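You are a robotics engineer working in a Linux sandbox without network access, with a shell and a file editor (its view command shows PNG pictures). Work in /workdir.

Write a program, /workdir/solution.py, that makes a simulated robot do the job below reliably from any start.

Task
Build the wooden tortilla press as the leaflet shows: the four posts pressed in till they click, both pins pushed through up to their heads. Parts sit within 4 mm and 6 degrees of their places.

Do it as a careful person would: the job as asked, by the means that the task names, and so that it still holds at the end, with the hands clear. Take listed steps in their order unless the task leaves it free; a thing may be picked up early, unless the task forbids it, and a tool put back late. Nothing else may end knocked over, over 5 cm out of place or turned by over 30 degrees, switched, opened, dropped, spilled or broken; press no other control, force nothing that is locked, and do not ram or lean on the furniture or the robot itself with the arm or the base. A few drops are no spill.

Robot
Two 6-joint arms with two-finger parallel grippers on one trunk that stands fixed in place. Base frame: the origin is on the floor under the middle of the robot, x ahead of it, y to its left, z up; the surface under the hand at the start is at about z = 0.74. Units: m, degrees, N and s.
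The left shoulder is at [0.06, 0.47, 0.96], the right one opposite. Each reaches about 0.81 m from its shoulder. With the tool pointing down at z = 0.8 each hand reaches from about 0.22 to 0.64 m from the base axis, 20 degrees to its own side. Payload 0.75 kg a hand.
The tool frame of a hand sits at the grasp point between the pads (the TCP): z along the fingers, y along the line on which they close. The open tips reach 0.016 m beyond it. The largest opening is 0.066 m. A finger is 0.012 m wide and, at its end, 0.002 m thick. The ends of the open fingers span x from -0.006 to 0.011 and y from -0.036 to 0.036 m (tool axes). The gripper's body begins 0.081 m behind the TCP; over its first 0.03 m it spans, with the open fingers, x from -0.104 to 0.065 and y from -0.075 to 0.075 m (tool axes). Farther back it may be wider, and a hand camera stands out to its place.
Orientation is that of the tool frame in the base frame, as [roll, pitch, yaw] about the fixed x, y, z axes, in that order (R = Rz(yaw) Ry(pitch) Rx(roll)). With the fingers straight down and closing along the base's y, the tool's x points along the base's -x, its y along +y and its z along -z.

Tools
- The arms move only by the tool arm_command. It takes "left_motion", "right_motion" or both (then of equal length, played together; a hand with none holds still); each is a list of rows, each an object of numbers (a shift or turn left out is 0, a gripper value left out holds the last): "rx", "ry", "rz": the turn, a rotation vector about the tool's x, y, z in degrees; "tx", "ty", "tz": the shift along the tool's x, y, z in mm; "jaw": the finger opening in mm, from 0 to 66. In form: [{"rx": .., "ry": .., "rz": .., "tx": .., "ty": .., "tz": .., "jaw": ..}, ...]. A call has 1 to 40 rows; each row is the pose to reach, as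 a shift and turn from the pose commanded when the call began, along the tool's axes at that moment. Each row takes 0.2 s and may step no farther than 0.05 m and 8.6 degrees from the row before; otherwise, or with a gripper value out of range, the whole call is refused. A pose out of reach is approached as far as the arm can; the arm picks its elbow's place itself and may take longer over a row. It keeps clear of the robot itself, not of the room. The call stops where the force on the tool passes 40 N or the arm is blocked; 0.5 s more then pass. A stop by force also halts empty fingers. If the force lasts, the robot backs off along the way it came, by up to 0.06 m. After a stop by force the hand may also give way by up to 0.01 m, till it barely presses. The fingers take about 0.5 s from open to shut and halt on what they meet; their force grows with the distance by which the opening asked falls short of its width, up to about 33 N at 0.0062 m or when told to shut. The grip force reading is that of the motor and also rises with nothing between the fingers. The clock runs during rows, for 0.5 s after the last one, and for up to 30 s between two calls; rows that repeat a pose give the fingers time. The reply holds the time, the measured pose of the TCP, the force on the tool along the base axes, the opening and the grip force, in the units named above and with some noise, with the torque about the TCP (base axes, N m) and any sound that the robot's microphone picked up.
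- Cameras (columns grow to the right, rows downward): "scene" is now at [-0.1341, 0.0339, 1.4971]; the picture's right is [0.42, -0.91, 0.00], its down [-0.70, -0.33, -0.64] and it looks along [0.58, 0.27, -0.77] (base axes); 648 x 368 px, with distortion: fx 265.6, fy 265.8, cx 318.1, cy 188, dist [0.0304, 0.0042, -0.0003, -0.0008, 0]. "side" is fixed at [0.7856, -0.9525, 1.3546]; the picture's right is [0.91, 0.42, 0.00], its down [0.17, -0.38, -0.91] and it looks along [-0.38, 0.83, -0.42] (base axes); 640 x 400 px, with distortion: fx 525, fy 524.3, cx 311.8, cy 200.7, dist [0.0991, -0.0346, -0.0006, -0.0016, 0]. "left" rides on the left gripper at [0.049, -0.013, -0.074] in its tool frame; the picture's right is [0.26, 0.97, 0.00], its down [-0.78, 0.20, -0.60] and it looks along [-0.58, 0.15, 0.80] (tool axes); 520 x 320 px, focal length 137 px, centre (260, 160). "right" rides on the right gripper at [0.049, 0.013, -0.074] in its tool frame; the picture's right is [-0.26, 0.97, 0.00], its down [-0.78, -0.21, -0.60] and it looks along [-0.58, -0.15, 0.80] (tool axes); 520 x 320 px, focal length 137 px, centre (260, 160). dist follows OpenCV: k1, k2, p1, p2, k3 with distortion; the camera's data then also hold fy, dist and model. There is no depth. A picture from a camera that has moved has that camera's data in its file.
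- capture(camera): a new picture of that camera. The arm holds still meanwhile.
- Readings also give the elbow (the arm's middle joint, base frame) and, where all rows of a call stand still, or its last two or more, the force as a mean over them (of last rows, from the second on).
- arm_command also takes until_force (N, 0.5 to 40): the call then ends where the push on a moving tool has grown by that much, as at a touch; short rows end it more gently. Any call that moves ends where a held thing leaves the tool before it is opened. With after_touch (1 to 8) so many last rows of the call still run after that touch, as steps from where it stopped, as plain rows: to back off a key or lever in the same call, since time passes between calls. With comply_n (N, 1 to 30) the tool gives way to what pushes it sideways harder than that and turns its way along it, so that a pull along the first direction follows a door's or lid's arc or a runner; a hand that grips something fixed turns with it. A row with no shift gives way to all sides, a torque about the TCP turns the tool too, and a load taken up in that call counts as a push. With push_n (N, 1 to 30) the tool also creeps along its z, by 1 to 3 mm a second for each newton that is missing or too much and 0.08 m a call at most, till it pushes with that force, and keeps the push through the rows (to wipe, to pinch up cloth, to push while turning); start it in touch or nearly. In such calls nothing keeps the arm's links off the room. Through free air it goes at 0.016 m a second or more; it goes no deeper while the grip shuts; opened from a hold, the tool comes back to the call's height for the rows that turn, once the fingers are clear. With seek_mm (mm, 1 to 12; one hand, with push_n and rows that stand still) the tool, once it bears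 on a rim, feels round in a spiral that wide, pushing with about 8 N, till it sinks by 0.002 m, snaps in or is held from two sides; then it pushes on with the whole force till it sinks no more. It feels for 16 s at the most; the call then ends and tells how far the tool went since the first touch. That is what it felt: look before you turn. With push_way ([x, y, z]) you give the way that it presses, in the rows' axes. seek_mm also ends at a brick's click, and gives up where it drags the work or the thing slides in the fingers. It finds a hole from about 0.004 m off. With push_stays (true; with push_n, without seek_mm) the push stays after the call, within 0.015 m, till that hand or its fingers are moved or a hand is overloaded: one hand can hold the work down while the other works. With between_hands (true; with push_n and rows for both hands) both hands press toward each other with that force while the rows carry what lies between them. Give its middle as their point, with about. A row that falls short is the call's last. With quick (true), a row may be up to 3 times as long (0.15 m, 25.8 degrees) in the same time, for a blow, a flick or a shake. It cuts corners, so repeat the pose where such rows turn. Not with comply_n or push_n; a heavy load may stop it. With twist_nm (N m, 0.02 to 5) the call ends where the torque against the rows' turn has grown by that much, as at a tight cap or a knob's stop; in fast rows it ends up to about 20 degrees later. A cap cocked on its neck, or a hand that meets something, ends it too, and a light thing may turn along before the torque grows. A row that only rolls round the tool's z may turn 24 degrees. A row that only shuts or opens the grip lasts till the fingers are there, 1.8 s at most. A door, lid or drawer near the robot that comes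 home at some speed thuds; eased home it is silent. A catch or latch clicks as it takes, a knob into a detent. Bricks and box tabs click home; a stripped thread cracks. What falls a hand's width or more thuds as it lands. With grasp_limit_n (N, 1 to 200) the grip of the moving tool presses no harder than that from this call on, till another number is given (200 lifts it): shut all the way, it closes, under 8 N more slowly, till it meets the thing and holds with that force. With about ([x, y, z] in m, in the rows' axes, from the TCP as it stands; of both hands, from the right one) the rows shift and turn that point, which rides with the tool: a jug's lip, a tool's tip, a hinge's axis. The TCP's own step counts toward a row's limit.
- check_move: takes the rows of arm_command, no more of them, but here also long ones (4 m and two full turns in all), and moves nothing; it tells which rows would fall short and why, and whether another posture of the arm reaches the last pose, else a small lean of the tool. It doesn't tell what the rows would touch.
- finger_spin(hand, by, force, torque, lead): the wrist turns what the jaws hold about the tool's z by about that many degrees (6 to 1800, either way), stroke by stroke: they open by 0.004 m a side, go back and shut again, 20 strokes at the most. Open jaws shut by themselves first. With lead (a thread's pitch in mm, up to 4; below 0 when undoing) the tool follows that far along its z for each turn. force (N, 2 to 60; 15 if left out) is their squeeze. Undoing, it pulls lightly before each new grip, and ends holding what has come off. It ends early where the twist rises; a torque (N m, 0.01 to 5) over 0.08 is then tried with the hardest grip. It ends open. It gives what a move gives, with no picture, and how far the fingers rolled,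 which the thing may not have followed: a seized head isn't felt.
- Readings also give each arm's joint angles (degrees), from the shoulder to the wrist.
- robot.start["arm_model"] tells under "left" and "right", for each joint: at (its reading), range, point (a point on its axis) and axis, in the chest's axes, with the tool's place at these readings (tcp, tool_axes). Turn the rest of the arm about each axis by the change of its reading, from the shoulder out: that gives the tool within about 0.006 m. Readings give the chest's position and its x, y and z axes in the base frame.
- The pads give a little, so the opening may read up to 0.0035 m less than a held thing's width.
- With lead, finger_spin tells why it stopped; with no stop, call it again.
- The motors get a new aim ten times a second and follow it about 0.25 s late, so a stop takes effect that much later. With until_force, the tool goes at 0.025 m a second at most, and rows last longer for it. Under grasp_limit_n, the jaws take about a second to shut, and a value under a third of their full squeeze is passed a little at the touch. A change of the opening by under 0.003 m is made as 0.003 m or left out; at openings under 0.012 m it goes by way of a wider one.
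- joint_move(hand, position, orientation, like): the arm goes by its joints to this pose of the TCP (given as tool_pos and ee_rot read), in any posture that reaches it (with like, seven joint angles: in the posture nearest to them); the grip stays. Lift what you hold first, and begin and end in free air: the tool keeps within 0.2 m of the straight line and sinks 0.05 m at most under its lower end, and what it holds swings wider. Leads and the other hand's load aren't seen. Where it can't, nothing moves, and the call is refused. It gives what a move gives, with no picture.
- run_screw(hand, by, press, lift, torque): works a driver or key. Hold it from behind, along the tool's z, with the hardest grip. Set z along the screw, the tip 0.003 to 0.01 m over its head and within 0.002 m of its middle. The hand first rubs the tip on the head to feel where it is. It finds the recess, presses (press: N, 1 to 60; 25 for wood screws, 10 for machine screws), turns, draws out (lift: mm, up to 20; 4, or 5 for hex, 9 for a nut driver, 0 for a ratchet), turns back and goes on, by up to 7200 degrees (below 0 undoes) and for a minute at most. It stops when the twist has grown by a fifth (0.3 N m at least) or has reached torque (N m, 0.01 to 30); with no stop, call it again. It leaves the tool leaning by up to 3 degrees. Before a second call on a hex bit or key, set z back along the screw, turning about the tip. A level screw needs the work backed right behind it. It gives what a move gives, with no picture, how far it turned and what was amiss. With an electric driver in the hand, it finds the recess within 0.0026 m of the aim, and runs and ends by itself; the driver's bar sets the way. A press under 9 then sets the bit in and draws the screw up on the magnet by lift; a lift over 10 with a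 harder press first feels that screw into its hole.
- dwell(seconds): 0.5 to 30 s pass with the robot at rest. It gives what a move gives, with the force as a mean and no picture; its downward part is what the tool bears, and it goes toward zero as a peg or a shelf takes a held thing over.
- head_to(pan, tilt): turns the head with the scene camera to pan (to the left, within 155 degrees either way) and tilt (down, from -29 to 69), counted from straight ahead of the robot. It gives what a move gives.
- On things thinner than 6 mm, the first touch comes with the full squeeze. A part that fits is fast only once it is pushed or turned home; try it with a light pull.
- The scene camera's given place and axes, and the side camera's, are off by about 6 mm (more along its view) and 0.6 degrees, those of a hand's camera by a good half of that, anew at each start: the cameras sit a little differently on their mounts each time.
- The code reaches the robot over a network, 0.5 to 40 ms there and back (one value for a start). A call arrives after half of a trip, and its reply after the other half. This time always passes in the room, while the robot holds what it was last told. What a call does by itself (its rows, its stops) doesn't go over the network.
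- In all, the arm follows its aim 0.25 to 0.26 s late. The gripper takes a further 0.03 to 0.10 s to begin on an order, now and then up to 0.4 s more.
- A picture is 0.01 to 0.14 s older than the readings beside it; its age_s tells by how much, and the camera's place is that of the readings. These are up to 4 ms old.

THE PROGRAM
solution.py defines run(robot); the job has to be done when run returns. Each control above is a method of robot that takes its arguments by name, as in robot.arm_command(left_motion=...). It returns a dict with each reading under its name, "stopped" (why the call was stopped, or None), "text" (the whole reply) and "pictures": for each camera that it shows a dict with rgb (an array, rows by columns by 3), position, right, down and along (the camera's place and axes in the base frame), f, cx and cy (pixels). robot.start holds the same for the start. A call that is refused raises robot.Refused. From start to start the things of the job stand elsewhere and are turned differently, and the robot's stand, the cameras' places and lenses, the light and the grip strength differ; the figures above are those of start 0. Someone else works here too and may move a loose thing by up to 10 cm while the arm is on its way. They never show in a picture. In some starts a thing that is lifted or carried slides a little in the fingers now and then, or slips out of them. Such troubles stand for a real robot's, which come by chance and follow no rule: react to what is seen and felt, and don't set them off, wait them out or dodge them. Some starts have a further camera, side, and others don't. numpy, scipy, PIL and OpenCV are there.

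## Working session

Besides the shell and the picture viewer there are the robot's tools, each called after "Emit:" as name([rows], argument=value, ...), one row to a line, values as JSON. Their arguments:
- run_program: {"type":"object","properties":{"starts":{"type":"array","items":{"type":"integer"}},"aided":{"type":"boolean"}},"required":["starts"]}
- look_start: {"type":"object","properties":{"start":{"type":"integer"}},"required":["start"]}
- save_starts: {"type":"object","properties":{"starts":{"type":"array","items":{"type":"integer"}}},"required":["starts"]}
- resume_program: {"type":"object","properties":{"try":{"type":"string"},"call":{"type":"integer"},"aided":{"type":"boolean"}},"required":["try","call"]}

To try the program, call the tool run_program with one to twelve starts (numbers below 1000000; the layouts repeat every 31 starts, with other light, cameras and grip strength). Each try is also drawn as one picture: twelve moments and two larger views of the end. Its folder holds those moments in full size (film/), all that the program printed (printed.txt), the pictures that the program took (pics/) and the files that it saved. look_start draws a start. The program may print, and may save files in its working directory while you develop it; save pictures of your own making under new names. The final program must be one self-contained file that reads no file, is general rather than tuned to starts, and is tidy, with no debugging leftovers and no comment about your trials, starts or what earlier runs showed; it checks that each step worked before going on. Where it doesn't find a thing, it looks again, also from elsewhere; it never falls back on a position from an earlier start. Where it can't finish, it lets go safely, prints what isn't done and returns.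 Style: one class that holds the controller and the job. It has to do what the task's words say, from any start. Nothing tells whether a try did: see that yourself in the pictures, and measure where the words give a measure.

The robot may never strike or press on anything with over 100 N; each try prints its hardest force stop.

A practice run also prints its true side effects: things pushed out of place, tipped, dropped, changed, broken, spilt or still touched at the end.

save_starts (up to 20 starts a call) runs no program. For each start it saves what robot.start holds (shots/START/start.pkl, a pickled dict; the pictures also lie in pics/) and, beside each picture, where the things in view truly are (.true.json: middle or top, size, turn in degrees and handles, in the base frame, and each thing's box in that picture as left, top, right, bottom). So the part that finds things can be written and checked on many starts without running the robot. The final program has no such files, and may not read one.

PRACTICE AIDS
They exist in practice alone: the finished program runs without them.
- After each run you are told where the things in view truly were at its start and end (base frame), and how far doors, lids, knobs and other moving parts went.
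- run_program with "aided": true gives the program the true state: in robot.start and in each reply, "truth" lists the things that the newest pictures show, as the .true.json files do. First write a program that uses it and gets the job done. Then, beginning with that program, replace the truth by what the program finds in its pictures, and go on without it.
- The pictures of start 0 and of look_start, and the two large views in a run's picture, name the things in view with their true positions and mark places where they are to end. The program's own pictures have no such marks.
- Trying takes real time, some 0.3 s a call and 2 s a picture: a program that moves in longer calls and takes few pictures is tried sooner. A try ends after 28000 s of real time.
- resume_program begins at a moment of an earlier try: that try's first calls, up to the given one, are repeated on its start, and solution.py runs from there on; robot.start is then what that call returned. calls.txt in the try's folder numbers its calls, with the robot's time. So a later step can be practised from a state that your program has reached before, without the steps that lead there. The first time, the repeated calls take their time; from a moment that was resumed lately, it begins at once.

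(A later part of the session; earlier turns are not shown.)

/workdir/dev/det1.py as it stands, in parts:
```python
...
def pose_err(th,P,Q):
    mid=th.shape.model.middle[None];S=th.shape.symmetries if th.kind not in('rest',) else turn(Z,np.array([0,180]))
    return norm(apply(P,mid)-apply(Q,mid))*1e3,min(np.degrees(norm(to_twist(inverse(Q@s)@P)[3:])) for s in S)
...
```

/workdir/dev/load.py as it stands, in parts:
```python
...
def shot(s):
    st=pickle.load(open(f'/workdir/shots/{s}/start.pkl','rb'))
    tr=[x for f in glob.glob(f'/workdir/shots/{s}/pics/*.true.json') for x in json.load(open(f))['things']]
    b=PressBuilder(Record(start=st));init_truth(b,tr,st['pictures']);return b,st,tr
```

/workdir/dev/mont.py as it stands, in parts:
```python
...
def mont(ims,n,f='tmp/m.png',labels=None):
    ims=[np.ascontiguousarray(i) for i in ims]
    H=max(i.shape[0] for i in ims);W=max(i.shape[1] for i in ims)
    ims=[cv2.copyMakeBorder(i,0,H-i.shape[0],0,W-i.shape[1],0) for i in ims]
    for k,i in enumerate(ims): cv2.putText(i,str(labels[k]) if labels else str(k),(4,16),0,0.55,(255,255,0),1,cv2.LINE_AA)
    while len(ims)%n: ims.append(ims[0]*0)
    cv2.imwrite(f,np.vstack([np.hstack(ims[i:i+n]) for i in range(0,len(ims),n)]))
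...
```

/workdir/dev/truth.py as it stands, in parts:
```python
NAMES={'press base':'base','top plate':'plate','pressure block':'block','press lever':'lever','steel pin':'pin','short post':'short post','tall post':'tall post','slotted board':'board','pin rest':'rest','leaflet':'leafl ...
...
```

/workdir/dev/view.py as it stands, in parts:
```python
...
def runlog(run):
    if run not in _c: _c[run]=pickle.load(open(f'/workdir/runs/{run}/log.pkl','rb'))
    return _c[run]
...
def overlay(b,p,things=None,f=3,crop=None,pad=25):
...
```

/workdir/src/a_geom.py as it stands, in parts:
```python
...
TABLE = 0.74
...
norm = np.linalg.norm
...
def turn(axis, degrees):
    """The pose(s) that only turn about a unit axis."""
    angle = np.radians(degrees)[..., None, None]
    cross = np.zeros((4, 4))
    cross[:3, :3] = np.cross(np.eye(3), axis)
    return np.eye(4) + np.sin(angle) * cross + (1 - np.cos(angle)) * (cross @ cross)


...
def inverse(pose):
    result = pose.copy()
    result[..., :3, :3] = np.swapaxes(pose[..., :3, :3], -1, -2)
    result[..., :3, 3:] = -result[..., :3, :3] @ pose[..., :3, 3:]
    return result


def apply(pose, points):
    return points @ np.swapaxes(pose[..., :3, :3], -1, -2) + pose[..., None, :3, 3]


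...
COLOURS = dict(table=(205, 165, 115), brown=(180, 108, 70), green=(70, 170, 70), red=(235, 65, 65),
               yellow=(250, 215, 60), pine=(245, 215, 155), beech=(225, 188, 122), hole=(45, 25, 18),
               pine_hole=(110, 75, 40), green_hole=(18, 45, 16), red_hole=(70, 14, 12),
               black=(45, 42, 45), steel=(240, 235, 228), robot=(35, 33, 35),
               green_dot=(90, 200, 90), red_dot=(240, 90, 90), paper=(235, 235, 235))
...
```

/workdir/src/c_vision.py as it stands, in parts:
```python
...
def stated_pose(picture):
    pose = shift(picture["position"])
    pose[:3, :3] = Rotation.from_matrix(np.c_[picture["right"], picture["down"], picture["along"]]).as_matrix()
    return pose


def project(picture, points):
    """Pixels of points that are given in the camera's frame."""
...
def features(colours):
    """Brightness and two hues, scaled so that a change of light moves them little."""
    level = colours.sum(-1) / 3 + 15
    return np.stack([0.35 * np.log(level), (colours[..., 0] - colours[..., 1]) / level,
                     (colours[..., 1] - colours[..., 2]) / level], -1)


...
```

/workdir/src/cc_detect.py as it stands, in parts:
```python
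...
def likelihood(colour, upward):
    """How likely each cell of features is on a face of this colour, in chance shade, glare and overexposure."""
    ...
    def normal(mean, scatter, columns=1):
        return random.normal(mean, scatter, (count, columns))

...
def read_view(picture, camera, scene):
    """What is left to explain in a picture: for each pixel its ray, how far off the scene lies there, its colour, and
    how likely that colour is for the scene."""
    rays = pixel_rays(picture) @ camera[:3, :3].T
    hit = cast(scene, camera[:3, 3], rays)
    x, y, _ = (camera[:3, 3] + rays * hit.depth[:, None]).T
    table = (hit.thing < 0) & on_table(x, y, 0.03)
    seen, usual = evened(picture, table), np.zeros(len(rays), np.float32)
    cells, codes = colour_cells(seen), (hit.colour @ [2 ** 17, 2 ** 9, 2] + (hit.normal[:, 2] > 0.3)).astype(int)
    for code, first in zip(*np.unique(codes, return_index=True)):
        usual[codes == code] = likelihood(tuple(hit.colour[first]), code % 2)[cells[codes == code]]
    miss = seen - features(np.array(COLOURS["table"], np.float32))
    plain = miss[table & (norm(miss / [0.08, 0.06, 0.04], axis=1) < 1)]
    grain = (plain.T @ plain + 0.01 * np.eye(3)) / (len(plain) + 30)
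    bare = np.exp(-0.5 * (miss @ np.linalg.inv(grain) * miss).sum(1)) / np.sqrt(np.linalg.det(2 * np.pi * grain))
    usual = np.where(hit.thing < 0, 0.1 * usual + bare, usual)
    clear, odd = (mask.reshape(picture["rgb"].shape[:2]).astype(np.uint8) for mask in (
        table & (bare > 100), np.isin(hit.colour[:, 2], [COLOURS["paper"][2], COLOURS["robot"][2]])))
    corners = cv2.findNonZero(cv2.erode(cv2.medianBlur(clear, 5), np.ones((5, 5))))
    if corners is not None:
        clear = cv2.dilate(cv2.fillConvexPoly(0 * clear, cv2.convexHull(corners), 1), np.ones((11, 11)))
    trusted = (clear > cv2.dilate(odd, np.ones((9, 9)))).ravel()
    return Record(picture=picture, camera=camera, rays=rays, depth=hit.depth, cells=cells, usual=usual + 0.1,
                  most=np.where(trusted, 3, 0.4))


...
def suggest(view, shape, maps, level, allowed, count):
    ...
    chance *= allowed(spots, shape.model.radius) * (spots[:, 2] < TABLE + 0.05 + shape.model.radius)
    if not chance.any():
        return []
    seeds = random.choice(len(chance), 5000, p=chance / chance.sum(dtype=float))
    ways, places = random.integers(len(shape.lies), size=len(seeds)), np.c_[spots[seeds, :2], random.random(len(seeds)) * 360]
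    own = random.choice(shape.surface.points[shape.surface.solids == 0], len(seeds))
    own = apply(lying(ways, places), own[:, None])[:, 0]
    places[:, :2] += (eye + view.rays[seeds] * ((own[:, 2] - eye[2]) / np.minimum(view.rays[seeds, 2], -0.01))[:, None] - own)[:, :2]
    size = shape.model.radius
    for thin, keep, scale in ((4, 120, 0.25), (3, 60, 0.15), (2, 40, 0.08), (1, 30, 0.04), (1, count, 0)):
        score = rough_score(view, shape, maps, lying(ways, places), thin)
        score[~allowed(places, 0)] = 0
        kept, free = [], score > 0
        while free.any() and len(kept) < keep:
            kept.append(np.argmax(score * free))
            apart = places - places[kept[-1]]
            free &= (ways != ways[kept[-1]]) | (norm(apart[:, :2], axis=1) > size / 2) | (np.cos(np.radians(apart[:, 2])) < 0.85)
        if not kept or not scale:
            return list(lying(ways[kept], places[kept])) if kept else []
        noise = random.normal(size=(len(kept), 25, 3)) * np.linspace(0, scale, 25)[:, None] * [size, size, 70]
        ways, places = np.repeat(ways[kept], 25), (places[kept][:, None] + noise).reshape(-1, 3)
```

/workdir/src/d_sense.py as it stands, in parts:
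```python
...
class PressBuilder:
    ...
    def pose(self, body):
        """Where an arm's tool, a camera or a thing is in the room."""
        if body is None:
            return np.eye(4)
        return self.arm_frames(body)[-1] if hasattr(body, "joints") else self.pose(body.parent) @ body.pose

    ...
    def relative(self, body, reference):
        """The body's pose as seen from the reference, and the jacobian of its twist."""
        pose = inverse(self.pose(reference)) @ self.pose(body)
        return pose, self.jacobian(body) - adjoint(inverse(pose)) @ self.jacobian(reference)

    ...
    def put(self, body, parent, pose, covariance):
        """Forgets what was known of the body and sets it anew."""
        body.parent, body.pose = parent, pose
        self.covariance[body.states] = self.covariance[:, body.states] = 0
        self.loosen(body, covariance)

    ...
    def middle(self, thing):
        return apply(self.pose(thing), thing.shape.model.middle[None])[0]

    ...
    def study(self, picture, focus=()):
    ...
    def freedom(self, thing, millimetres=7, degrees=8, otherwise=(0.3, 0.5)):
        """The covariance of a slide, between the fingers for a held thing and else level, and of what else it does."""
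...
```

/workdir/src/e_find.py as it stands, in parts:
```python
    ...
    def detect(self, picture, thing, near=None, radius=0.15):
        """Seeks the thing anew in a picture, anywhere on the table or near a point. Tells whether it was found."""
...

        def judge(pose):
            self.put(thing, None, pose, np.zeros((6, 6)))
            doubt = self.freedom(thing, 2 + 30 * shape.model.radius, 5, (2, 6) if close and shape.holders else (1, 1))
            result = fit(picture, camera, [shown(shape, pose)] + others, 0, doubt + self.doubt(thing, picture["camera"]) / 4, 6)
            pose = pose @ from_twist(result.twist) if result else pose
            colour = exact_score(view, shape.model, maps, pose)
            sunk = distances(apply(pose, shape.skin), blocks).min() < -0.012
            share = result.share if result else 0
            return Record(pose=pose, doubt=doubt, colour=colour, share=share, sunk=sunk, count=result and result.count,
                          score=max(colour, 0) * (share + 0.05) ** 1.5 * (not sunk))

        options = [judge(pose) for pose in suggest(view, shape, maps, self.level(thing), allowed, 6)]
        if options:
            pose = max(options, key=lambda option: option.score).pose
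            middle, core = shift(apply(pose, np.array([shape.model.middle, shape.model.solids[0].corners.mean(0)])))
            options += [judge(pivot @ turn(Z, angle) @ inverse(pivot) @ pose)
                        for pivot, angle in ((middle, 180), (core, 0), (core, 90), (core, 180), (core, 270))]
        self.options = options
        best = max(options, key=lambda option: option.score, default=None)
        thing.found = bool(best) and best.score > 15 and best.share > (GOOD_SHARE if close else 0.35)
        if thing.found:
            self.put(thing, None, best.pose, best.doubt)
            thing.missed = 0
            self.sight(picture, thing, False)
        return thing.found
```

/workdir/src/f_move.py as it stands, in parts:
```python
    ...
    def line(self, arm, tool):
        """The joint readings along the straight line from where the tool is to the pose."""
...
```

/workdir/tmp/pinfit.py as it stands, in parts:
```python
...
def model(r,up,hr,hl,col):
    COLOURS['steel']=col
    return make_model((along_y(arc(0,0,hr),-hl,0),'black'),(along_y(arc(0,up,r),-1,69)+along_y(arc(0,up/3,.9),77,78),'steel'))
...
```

```bash
cd /workdir && cat > dev/det2.py <<'E'
import sys
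from dev.det1 import *
V=os.environ.get('V','');ims=[];lab=[]
for s in sys.argv[1:]:
    run='016_start'+s;L=runlog(run);o=s;cnt={}
    for n,(S,foc,cam) in L['snaps'].items():
        if cam=='scene' or not foc: continue
        k=S['things'][foc[0]]['kind']
        if k=='plate' or cnt.get(k,0)>=(2 if 'post' in k else 1) or (V and k!=V): continue
        b,p,f=at(run,n);th=f[0]
        if norm(b.middle(th)-b.pose(p['camera'])[:3,3])<.135: continue
        cnt[k]=cnt.get(k,0)+1;b.study(p,f);truth=[c[3]['truth'] for c in L['calls'] if c[0]==n][0];P=b.pose(th);near=b.middle(th)+[.01,-.01,0];seen=th.seen
        ts=[t for t in b.things if t.kind in('rest','pin')] if k=='pin' else [th];ts.sort(key=lambda t:t.kind!='rest');R=[(t.kind,b.pose(t)) for t in ts]
        for t in ts: t.found=False
        for t in ts:
            ok=b.detect(p,t,near,.1);e=min([pose_err(t,b.pose(t),Q) for kk,Q in R if kk==t.kind],key=sum);bs=max(b.options,key=lambda x:x.score,default=None)
            bad=not ok or e[0]>3 or e[1]>(5 if k!='pin' else 9)
            o+=' %s%s@%d(%.0f,%.0f|%.0f %.2f)%s'%('!!' if bad else '',t.kind[:2],n,*e,bs.colour if bs else 0,bs.share if bs else 0,'' if seen else '?')
            if bad: ims.append(overlay(b,p,[x for x in ts if x.found] or None,3,(170,130)));lab.append('%s %d'%(s,n))
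            if V: o+='\n'+''.join('      err %3.0f %3.0f col %5.0f share %.2f/%d %s\n'%(*pose_err(t,x.pose,P),x.colour,x.share,x.count or 0,'sunk'*int(x.sunk)) for x in b.options)
    print(o,flush=True)
if ims: mont(ims,3,os.environ.get('O','tmp/m.png'),labels=lab)
E
(./py dev/det2.py 2 4 5 6 10 15 > tmp/o1 & O=tmp/m2.png ./py dev/det2.py 17 20 21 24 25 27 > tmp/o2; wait; cat tmp/o1 tmp/o2)
```

```text
2 sh@20(1,2|3727 0.89) !!sh@32(42,97|2937 0.85)? ta@35(1,4|7946 0.88) ta@51(1,2|6809 0.93) !!bl@59(4,16|5772 0.95) !!le@61(23,1|8979 0.68) re@63(2,3|8821 0.75) !!pi@63(4,5|3277 0.83) pi@63(1,5|1795 0.86)
4 sh@20(1,1|2701 0.76) sh@22(1,3|3962 0.90) ta@37(0,1|8009 0.93) ta@49(0,0|7982 0.94) bl@51(2,1|5171 0.82) le@71(1,1|10647 0.91) re@73(2,2|7089 0.74) pi@73(1,5|3325 0.92) pi@73(1,6|2209 0.90)
5 ta@20(0,1|7768 0.82) !!ta@35(46,2|14261 0.96)? bl@59(2,2|6069 0.99) !!le@62(69,175|13328 0.75) !!re@64(30,1|778 0.80)? pi@64(1,2|5210 0.56)? !!pi@64(1,10|2240 0.59)?
6 sh@20(0,2|3857 0.91) sh@31(1,4|4011 0.82) ta@51(1,3|7589 0.94) ta@63(1,1|8313 0.89) bl@65(0,2|4686 0.86) !!le@86(71,179|13788 0.83) re@88(2,3|7893 0.71) !!pi@88(3,5|3355 0.89) pi@88(1,8|2614 0.82)
10 !!sh@20(0,9|4046 0.86) !!sh@32(73,3|572 0.91)? bl@38(2,2|5352 0.79) !!le@40(15,0|12600 0.80) !!re@42(33,1|5099 0.77) !!pi@42(4,5|2221 0.73) pi@42(3,2|3920 0.52)
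15 !!sh@20(2,179|1757 0.68)? !!sh@26(4,177|3191 0.78)? bl@32(0,1|4961 0.92) !!le@35(3,1|11793 0.94) re@37(3,3|4788 0.73) pi@37(1,4|2144 0.97) !!pi@37(3,7|2241 0.86)
17 sh@20(1,2|4214 0.77) !!sh@31(39,97|3747 0.73)? bl@41(0,2|6483 0.91) !!le@64(2,77|10329 0.70) re@66(1,2|3148 0.80) !!pi@66(4,7|3233 0.77) pi@66(0,0|1948 0.78)
20 sh@20(1,4|3903 0.79) !!sh@34(84,11|1017 0.80)? ta@36(1,2|5830 0.91) !!ta@50(3,5|6624 0.74) !!bl@85(2,14|5499 0.83) le@88(1,0|10986 0.78) re@90(1,1|8821 0.79)? !!pi@90(1,9|4217 0.45)? !!pi@90(1,10|2066 0.62)?
21 sh@21(3,1|2222 0.70) !!sh@33(2,7|3224 0.92) ta@50(2,1|7661 0.93) !!ta@64(2,7|6327 0.90) !!bl@135(3,9|5522 0.81) le@138(2,1|13628 0.92) !!re@140(26,4|2751 0.47) pi@140(2,7|3108 0.75) pi@140(2,5|2320 0.79)
24 sh@21(1,4|3244 0.93) !!sh@24(2,5|3840 0.91) !!bl@43(3,7|5899 0.80) le@46(3,2|10609 0.94) re@48(1,3|5044 0.78) pi@48(0,5|2915 0.74) pi@48(0,7|1733 0.85)
25 sh@20(1,0|1624 0.92) !!sh@34(95,94|315 0.53)? ta@38(2,3|9795 0.94) !!ta@52(2,12|8679 0.90) bl@59(1,3|5821 0.89) le@61(0,1|11855 0.87) !!re@63(29,2|4149 0.64) !!pi@63(3,7|2288 0.69) !!pi@63(3,6|1495 0.81)
27 ta@20(1,2|7527 0.93) ta@22(1,3|9114 0.86) !!bl@52(3,5|2623 0.95) !!le@54(61,180|8725 0.94) re@56(1,2|5898 0.84) !!pi@56(3,5|2074 0.82) pi@56(2,1|489 0.80)
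```

```bash
cd /workdir && V=lever ./py dev/det2.py 2 5 6 10 17 27 | cut -c1-60 | awk '/err/{c++; if(c>7) next} !/err/{c=0} {print}'
```

```text
2 !!le@61(23,1|8979 0.68)
      err  27   1 col  8835 share 0.69/267 
      err   6 176 col  8841 share 0.52/243 
      err   4  87 col  8665 share 0.53/231 
      err  26 179 col  8890 share 0.65/223 
      err  36 176 col  6720 share 0.42/294 
      err  36   1 col  6977 share 0.73/183 
      err  26 176 col  7741 share 0.47/271 

5 !!le@62(69,175|13328 0.75)
      err  23   6 col 12749 share 0.67/266 
      err  70 179 col 13475 share 0.69/257 
      err  68 180 col 11590 share 0.45/260 
      err  60  75 col 10290 share 0.50/223 
      err   5 179 col 11263 share 0.60/265 
      err   1 179 col 11320 share 0.46/263 
      err  68   2 col 11280 share 0.75/231 

6 !!le@86(71,179|13788 0.83)
      err  36   1 col 13127 share 0.74/175 
      err  71 179 col 13788 share 0.83/164 
      err  58  81 col 12288 share 0.54/221 
      err  77 179 col 13095 share 0.56/245 
      err   9 177 col 10772 share 0.41/211 
      err  10 177 col 12377 share 0.36/220 
      err  69   6 col 12898 share 0.56/216 

10 !!le@40(15,0|12600 0.80)
      err  19   1 col 12600 share 0.80/247 
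      err  28 179 col 11511 share 0.71/262 
      err   3  81 col 11721 share 0.56/254 
      err  60 179 col 11159 share 0.59/242 
      err   4 173 col 10018 share 0.55/237 
      err  63  77 col  9247 share 0.79/204 
      err  20 179 col 11303 share 0.70/242 

17 !!le@64(2,77|10329 0.70)
      err  46   3 col 10870 share 0.48/265 
      err  77  80 col  9410 share 0.36/211 
      err  33 179 col  9862 share 0.46/240 
      err  16 174 col 11260 share 0.36/242 
      err   6  82 col 10600 share 0.57/225 
      err  79 176 col  8725 share 0.36/203 
      err   5 167 col 10736 share 0.36/250 

27 !!le@54(61,180|8725 0.94)
      err  12   1 col  9449 share 0.89/178 
      err  61 180 col  8722 share 0.94/146 
      err  10  72 col  9471 share 0.61/237 
      err  17 178 col  8520 share 0.45/196 
      err  82 169 col  7984 share 0.37/153 
      err  71   7 col  7618 share 0.57/182 
      err  61   2 col  7704 share 0.68/148 
```

```bash
cd /workdir && cat > tmp/ed.py <<'E'
from dev.sub import *
sub('''    usual = np.where(hit.thing < 0, 0.1 * usual + bare, usual)
''','''    usual = np.where(hit.thing < 0, 0.3 * likelihood(COLOURS["table"], False)[cells] + bare, usual)
''')
sub('''    size = shape.model.radius
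    for thin, keep, scale in ((4, 120, 0.25), (3, 60, 0.15), (2, 40, 0.08), (1, 30, 0.04), (1, count, 0)):
''','''    size, extents = shape.model.radius, np.ptp(apply(shape.lies, shape.model.corners), axis=1)
    extents[:, 2] = 70 * extents[:, :2].min(1) / extents[:, :2].max(1)
    for thin, keep, scale in ((4, 120, 0.4), (3, 60, 0.25), (2, 40, 0.15), (1, 25, 0.1), (1, 20, 0.05), (1, count, 0)):
''')
sub('''        noise = random.normal(size=(len(kept), 25, 3)) * np.linspace(0, scale, 25)[:, None] * [size, size, 70]
        ways, places = np.repeat(ways[kept], 25), (places[kept][:, None] + noise).reshape(-1, 3)
''','''        noise = random.normal(size=(len(kept), 25, 3)) * np.linspace(0, 1, 25)[:, None] ** 2 * extents[ways[kept], None]
        noise = apply(turn(Z, places[kept, 2]), scale * noise)
        ways, places = np.repeat(ways[kept], 25), (places[kept][:, None] + noise).reshape(-1, 3)
''')
sub('''        def judge(pose):
            self.put(thing, None, pose, np.zeros((6, 6)))
            doubt = self.freedom(thing, 2 + 30 * shape.model.radius, 5, (2, 6) if close and shape.holders else (1, 1))
''','''        def judge(pose, leaning=(0.7, 1)):
            self.put(thing, None, pose, np.zeros((6, 6)))
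            doubt = self.freedom(thing, 3, 5, leaning)
            doubt[:3, :3] += np.diag((0.05 * np.ptp(shape.model.corners, axis=0) * (np.abs(pose[2, :3]) < 0.1)) ** 2)
''')
sub('''        self.options = options
        best = max(options, key=lambda option: option.score, default=None)
''','''        self.options = options
        best = max(options, key=lambda option: option.score, default=None)
        if best and close and shape.holders:
            best = max(best, judge(best.pose, (3, 9)), key=lambda option: option.share + 0.08 * (option is best))
''')
sub("V=os.environ.get('V','')","V=os.environ.get('V','').replace('_',' ')",'dev/det2.py')
sub("bad=not ok or e[0]>3 or e[1]>(5 if k!='pin' else 9)","bad=not ok or (seen and (e[0]>3.5 or e[1]>(6 if k!='pin' else 9)))",'dev/det2.py')
E
./py tmp/ed.py; (./py dev/det2.py 2 4 5 6 10 15 > tmp/o1 & O=tmp/m2.png ./py dev/det2.py 17 20 21 24 25 27 > tmp/o2; wait; cat tmp/o1 tmp/o2)
```

```text
2 sh@20(0,0|3688 0.87) sh@32(42,97|2925 0.73)? ta@35(1,1|7958 0.86) ta@51(1,1|6761 0.94) !!bl@59(4,16|5904 0.85) le@61(2,1|9224 0.89) re@63(2,3|4898 0.76) pi@63(1,1|3233 0.84) pi@63(1,1|1765 0.83)
4 sh@20(0,1|2603 0.77) sh@22(1,3|3973 0.75) ta@37(0,1|7976 0.92) ta@49(0,1|7971 0.91) bl@51(1,1|5242 0.85) le@71(1,0|8810 0.91) re@73(2,3|2543 0.72) pi@73(1,1|3228 0.92) pi@73(1,1|2133 0.92)
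5 ta@20(1,1|7630 0.81) ta@35(46,2|14248 0.95)? bl@59(1,2|6108 0.98) !!le@62(66,180|11295 0.89) !!re@64(0,0|0 0.00)? !!pi@64(15,0|4853 0.44)? !!pi@64(15,0|4853 0.44)?
6 sh@20(0,1|3848 0.90) sh@31(0,1|4011 0.81) ta@51(1,2|7472 0.94) ta@63(1,1|8310 0.89) bl@65(0,1|4661 0.87) le@86(2,2|14877 0.92) re@88(2,3|2437 0.69) pi@88(1,1|3344 0.85) pi@88(0,0|2534 0.73)
10 sh@20(1,1|4087 0.78) sh@32(73,3|521 0.80)? bl@38(2,1|5338 0.73) le@40(1,1|11636 0.81) !!re@42(4,1|2126 0.76) pi@42(2,4|3869 0.55) pi@42(1,0|2067 0.76)
15 sh@20(2,179|1711 0.69)? sh@26(2,180|3185 0.78)? bl@32(1,1|4930 0.93) !!le@35(5,88|10145 0.72) re@37(2,3|1150 0.73) pi@37(1,0|2143 0.94) pi@37(1,0|2228 0.77)
17 sh@20(1,0|4202 0.80) sh@31(39,97|3704 0.67)? bl@41(0,0|6513 0.83) le@64(0,0|11397 0.86) !!re@66(30,90|-3536 0.40) !!pi@66(15,1|2436 0.53) !!pi@66(15,1|1841 0.60)
20 sh@20(1,1|3856 0.76) sh@34(84,10|1025 0.87)? ta@36(1,0|5642 0.94) ta@50(0,1|6589 0.67) !!bl@85(3,21|5469 0.74) le@88(0,0|9034 0.78) !!re@90(38,83|-2864 0.30)? pi@90(15,11|3867 0.37)? pi@90(17,5|1250 0.77)?
21 sh@21(2,1|2197 0.61) sh@33(1,2|3393 0.90) ta@50(1,1|7626 0.93) ta@64(2,2|6350 0.85) !!bl@135(2,11|5328 0.72) le@138(1,1|10997 0.92) !!re@140(0,0|0 0.00) !!pi@140(18,5|2768 0.73) !!pi@140(17,5|2105 0.73)
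24 sh@21(1,1|3251 0.88) sh@24(0,2|3798 0.77) bl@43(0,1|5836 0.69) le@46(3,2|9455 0.64) re@48(1,3|1537 0.77) pi@48(2,2|2839 0.77) pi@48(2,4|1666 0.82)
25 sh@20(0,1|1605 0.94) sh@34(98,98|238 0.53)? ta@38(1,3|9821 0.92) !!ta@52(2,12|8616 0.79) bl@59(1,4|5520 0.76) le@61(1,0|9422 0.90) re@63(1,2|4773 0.78) pi@63(1,3|2119 0.65) pi@63(2,1|1470 0.79)
27 ta@20(1,1|7529 0.93) ta@22(1,1|9238 0.86) bl@52(3,2|2555 0.95) !!le@54(69,179|8606 0.94) re@56(1,2|2778 0.84) pi@56(1,1|2042 0.80) pi@56(1,4|454 0.85)
```

```bash
cd /workdir && (V=lever ./py dev/det2.py 5 15 27 | grep -v err; O=tmp/m2.png V=block ./py dev/det2.py 2 20 21 | grep -v err; ./py -c "
import cv2,numpy as np
cv2.imwrite('tmp/m.png',np.vstack([cv2.imread('tmp/m.png'),cv2.imread('tmp/m2.png')]))")
```

```text
5 !!le@62(66,180|11295 0.89)

15 !!le@35(5,88|10145 0.72)

27 !!le@54(69,179|8606 0.94)

2 !!bl@59(4,16|5904 0.85)

20 !!bl@85(3,21|5469 0.74)

21 !!bl@135(2,11|5328 0.72)
```

View /workdir/tmp/m.png

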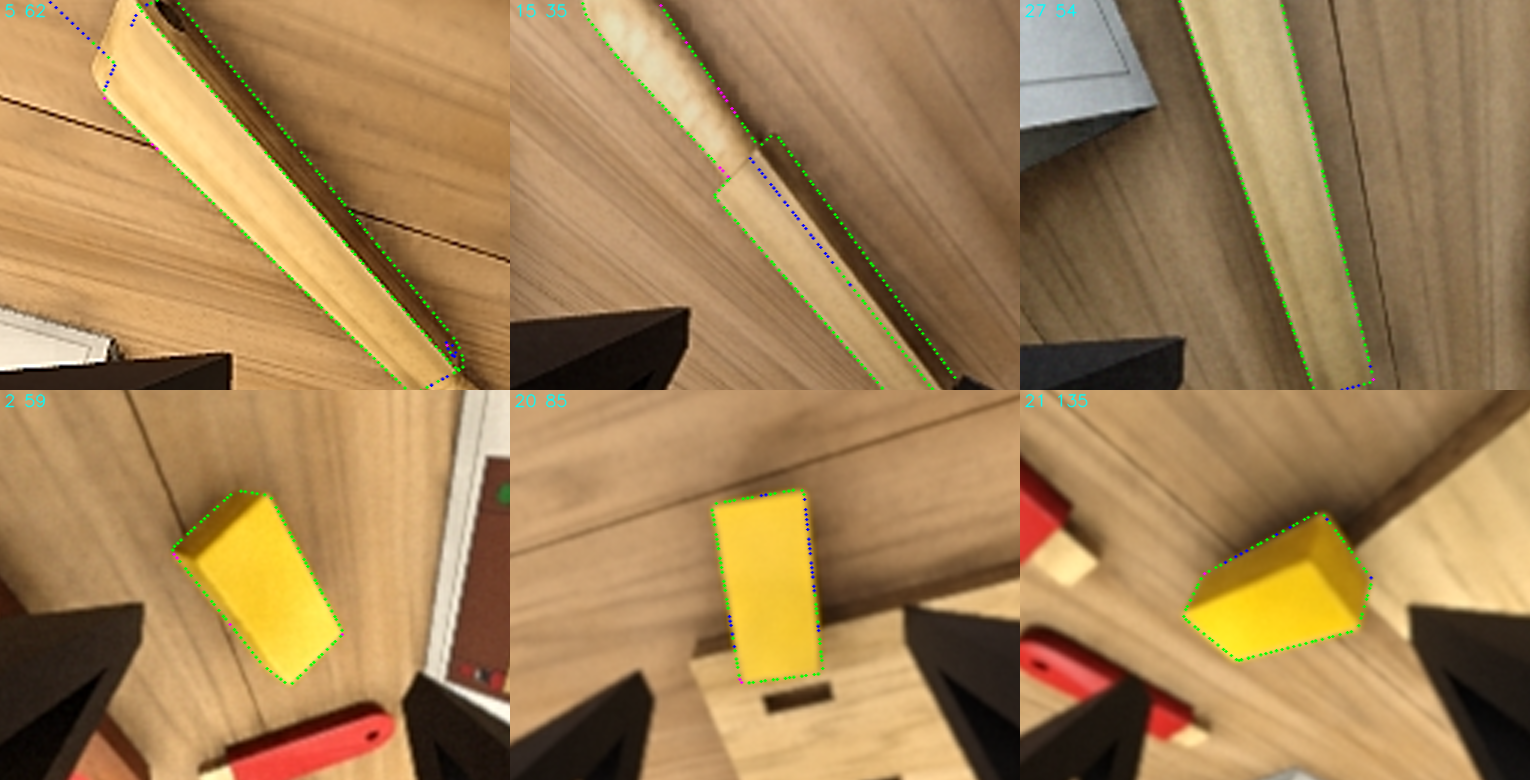

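```bash
cd /workdir && ls runs | tr '\n' ' '; cat > tmp/v1.py <<'E'
from dev.view import *
import glob
ims=[];lab=[]
for run in sorted(os.path.basename(x) for x in glob.glob('runs/01[45]_*')):
    try: L=runlog(run)
    except Exception: continue
    for n,(S,foc,cam) in L['snaps'].items():
        ks=[(S['things'][i]['kind'],S['things'][i]['parent']) for i in foc]
        if cam!='scene' and any(k=='pin' and p for k,p in ks):
            b,p,f=at(run,n);t=[x for x in f if x.kind=='pin'][0]
            px=project(p,apply(b.relative(t,p['camera'])[0],np.array([[0,.03,0]])))[0];x0=int(np.clip(px[0]-65,0,390));y0=int(np.clip(px[1]-65,0,190))
            ims.append(cv2.resize(p['rgb'][y0:y0+130,x0:x0+130,::-1],None,fx=2.5,fy=2.5,interpolation=cv2.INTER_CUBIC));lab.append('%s %d %s/%s'%(run[1:3]+run[9:],n,cam[0],[p for k,p in ks if k=='pin'][0][0]))
print(len(ims));k=np.linspace(0,len(ims)-1,min(20,len(ims))).astype(int)
mont([ims[i] for i in k],5,labels=[lab[i] for i in k])
E
./py tmp/v1.py
```

```text
003_start5 004_start3 005_start24 006_start3 007_start3 008_start1 008_start11 008_start3 009_start0 009_start1 009_start3 010_start28 010_start3 010_start7 011_start28 011_start3 011_start7 012_start13 012_start23 012_start28 012_start29 012_start7 012_start8 013_start29 014_start1 014_start14 014_start28 014_start29 014_start7 014_start8 015_start8 016_start10 016_start15 016_start17 016_start2 016_start20 016_start21 016_start24 016_start25 016_start27 016_start4 016_start5 016_start6 Traceback (most recent call last):
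  File "/workdir/tmp/v1.py", line 10, in <module>
    b,p,f=at(run,n);t=[x for x in f if x.kind=='pin'][0]
          ~~^^^^^^^
  File "/workdir/dev/view.py", line 16, in at
    b=PressBuilder(Record(start=st));restore(b,S);p=loadpic(run,n,cam);p['camera']=b.cameras[cam];return b,p,[b.things[i] for i in foc]
                                                    ~~~~~~~^^^^^^^^^^^
  File "/workdir/dev/view.py", line 12, in loadpic
    f=fs[len(fs)-len(caps):][caps.index(n)][:-4] if n else fs[0][:-4];j=json.load(open(f+'.json'));p=dict(j);p['rgb']=np.array(Image.open(f+'.png').convert('RGB'));return p
      ~~~~~~~~~~~~~~~~~~~~~~^^^^^^^^^^^^^^^
IndexError: list index out of range
```

```bash
cd /workdir && sed -i "s/runs\/01\[45\]_\*/runs\/014_*/" tmp/v1.py && ./py tmp/v1.py; ls runs/015_start8/pics | head -50 | tr '\n' ' '
```

```text
69
290_scene.json 290_scene.png 293_left.json 293_left.png 295_left.json 295_left.png 304_left.json 304_left.png 307_left.json 307_left.png 309_left.json 309_left.png 314_left.json 314_left.png 318_left.json 318_left.png 322_left.json 322_left.png 325_left.json 325_left.png 327_left.json 327_left.png 336_left.json 336_left.png 340_left.json 340_left.png 341_scene.json 341_scene.png 343_left.json 343_left.png 348_left.json 348_left.png 355_left.json 355_left.png 358_left.json 358_left.png 360_left.json 360_left.png 366_left.json 366_left.png 368_left.json 368_left.png 372_left.json 372_left.png 373_scene.json 373_scene.png 376_left.json 376_left.png 378_left.json 378_left.png 
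```

View /workdir/tmp/m.png

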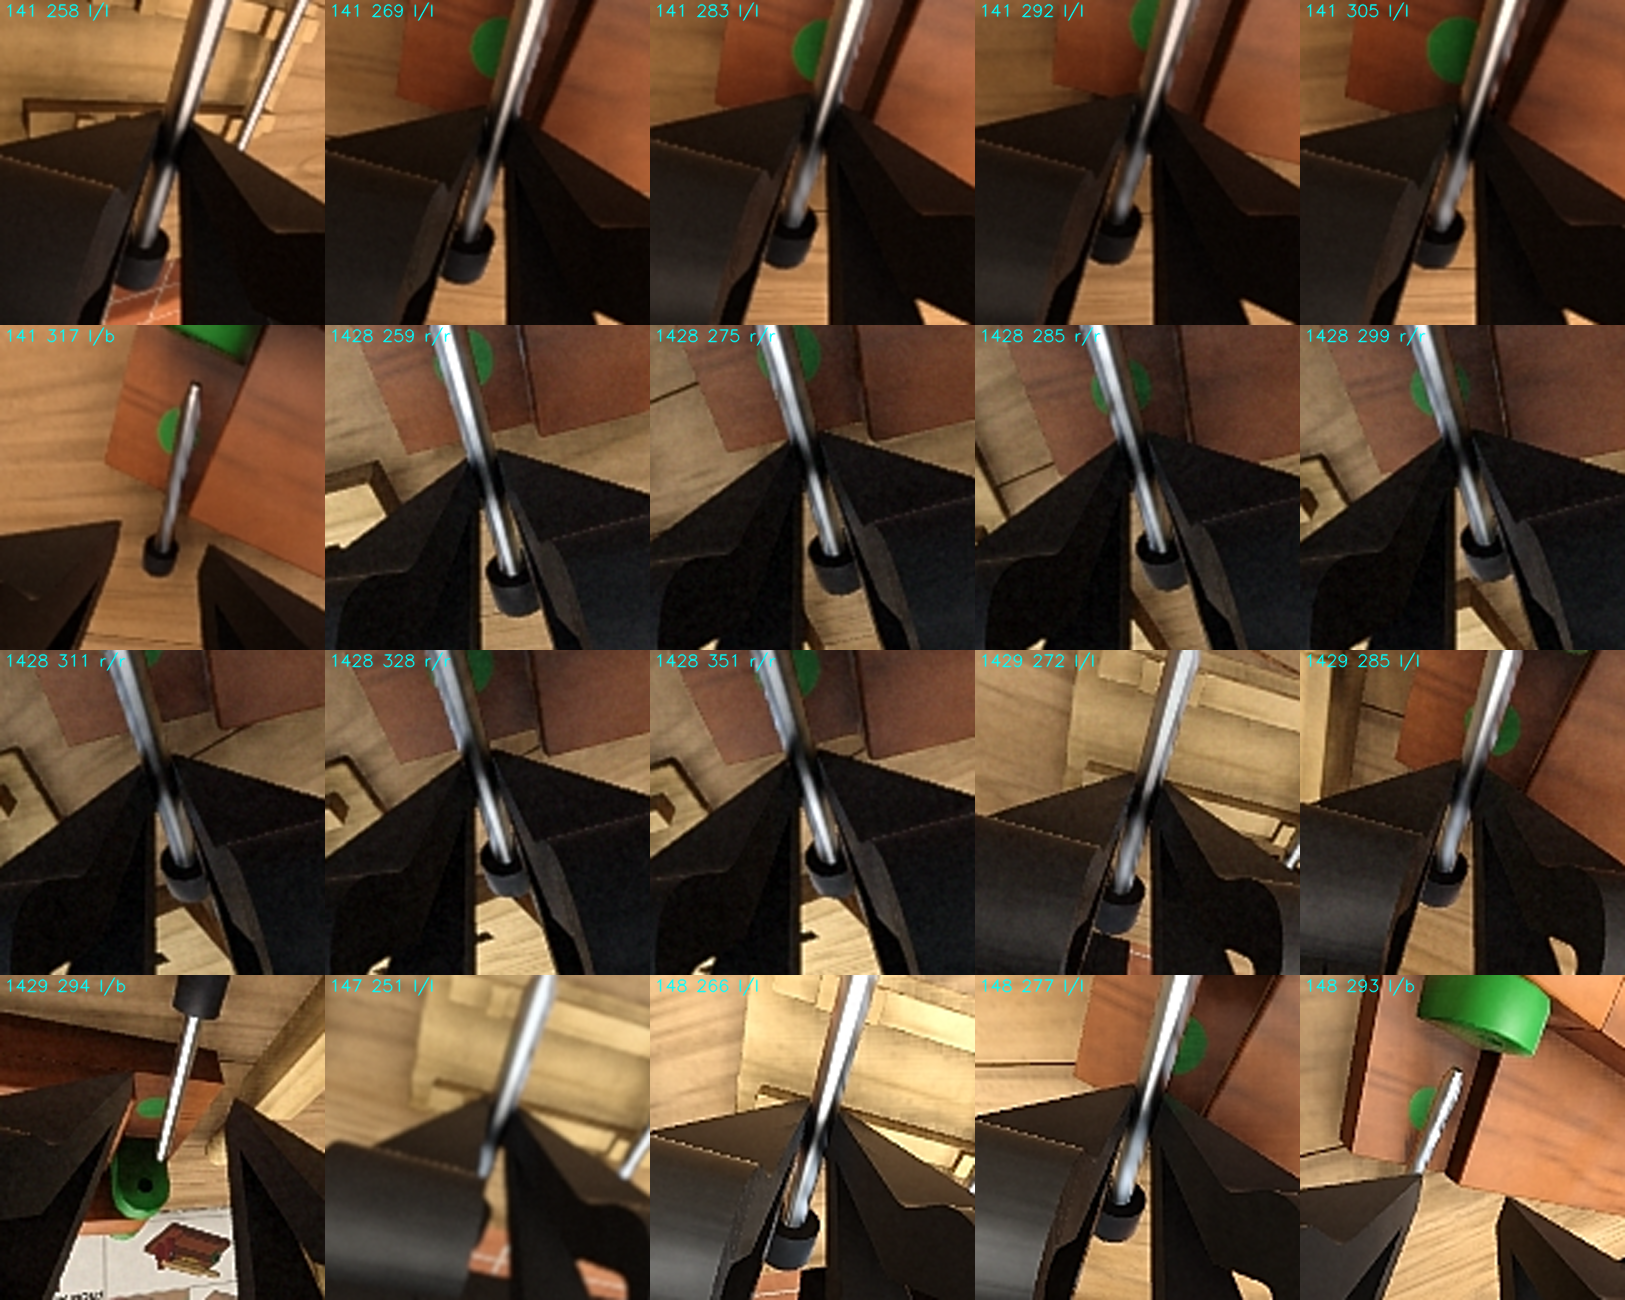

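```bash
cd /workdir && cat > tmp/wall.py <<'E'
from dev.view import *
ims=[]
for s in range(31):
    b,st,tr=shot(s);p=dict(st['pictures']['scene']);C=stated_pose(p)
    xs=np.arange(0.1,1.1,.004);ys=np.arange(-.6,1.1,.004);G=np.stack(np.meshgrid(xs,ys,indexing='ij'),-1);G=np.dstack([G,np.full(G.shape[:2],TABLE)])
    px=project(p,apply(inverse(C),G.reshape(-1,3))).reshape(*G.shape[:2],2).astype(np.float32)
    im=cv2.remap(p['rgb'],px,None,cv2.INTER_LINEAR);f=features(im.astype(float));col=f[(xs>.5)&(xs<.85)];w=np.median(col[...,1],0)
    edge=ys[(ys>.55)&(w<.12)];T={NAMES.get(t['name']):t for t in tr}
    print(s,'wall %.2f'%(edge[0] if len(edge) else 9),'plate %.2f lever %.2f'%(T['plate']['centre'][1],T['lever']['centre'][1] if 'lever' in T else 9),end=' | ' if s%3<2 else '\n')
    im=np.ascontiguousarray(im[::-1,::-1,::-1])
    for y in(.7,.8,.9,-.4): cv2.line(im,(int((1.1-y)/.004),0),(int((1.1-y)/.004),250),(255,0,0))
    if s%4==0: ims.append(im)
mont(ims,4,labels=range(0,31,4))
E
./py tmp/wall.py
```

```text
0 wall 0.84 plate 0.52 lever 0.59 | 1 wall 0.55 plate 0.38 lever 0.39 | 2 wall 0.94 plate 0.51 lever 0.54
3 wall 0.84 plate 0.43 lever 0.39 | 4 wall 0.55 plate 0.41 lever 0.36 | 5 wall 0.92 plate 0.52 lever 0.52
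6 wall 9.00 plate 0.47 lever 0.41 | 7 wall 0.75 plate 0.41 lever 0.38 | 8 wall 0.90 plate 0.51 lever 0.48
9 wall 0.89 plate 0.51 lever 0.48 | 10 wall 0.85 plate 0.45 lever 0.44 | 11 wall 0.70 plate 0.51 lever 0.28
12 wall 0.74 plate 0.45 lever 0.36 | 13 wall 0.55 plate 0.55 lever 0.57 | 14 wall 0.74 plate 0.39 lever 0.40
15 wall 0.78 plate 0.47 lever 0.52 | 16 wall 0.64 plate 0.38 lever 0.41 | 17 wall 0.60 plate 0.46 lever 0.50
18 wall 0.90 plate 0.53 lever 0.53 | 19 wall 0.55 plate 0.63 lever 0.55 | 20 wall 0.95 plate 0.56 lever 0.67
21 wall 0.84 plate 0.49 lever 0.29 | 22 wall 0.80 plate 0.49 lever 0.58 | 23 wall 0.77 plate 0.45 lever 0.47
24 wall 9.00 plate 0.63 lever 0.51 | 25 wall 1.02 plate 0.49 lever 0.41 | 26 wall 0.87 plate 0.46 lever 0.54
27 wall 0.90 plate 0.54 lever 0.57 | 28 wall 0.55 plate 0.37 lever 0.25 | 29 wall 9.00 plate 0.60 lever 0.43
30 wall 0.88 plate 0.49 lever 0.52 | 
```

View /workdir/tmp/m.png

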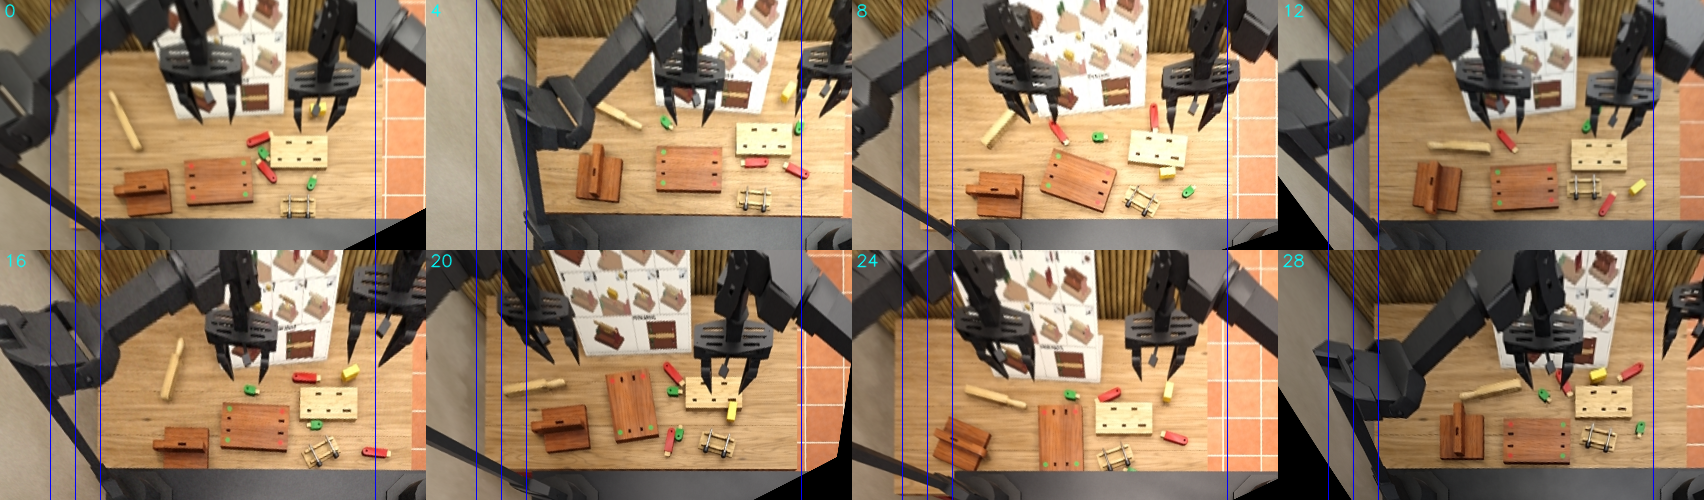

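```bash
cd /workdir && ls runs/014_start8 runs/014_start8/film | head -40; cat runs/014_start8/printed.txt | head; grep -h '!!' runs/01[2-6]*/log.txt | sed 's/^.*!! //' | sed 's/[0-9.]\+/N/g' | sort | uniq -c | sort -rn | head -20; tail -3 runs/014_start8/calls.txt | cut -c1-200
```

```text
runs/014_start8:
calls.txt
film
film.png
log.pkl
log.txt
pics
printed.txt
solution.py

runs/014_start8/film:
00_0s.png
01_20s.png
02_47s.png
03_70s.png
04_90s.png
05_116s.png
06_148s.png
07_184s.png
08_227s.png
09_286s.png
10_322s.png
11_391s.png
     40 arm_command None ['heard: snap']
      1 arm_command stopped in row N (right hand): the held thing left the tool; the commanded pose is now the measured one []
      1 arm_command stopped in row N (right hand): the arm was blocked; the commanded pose is now the measured one []
293 387.5 s capture
294 389.5 s arm_command
295 391.1 s arm_command
```

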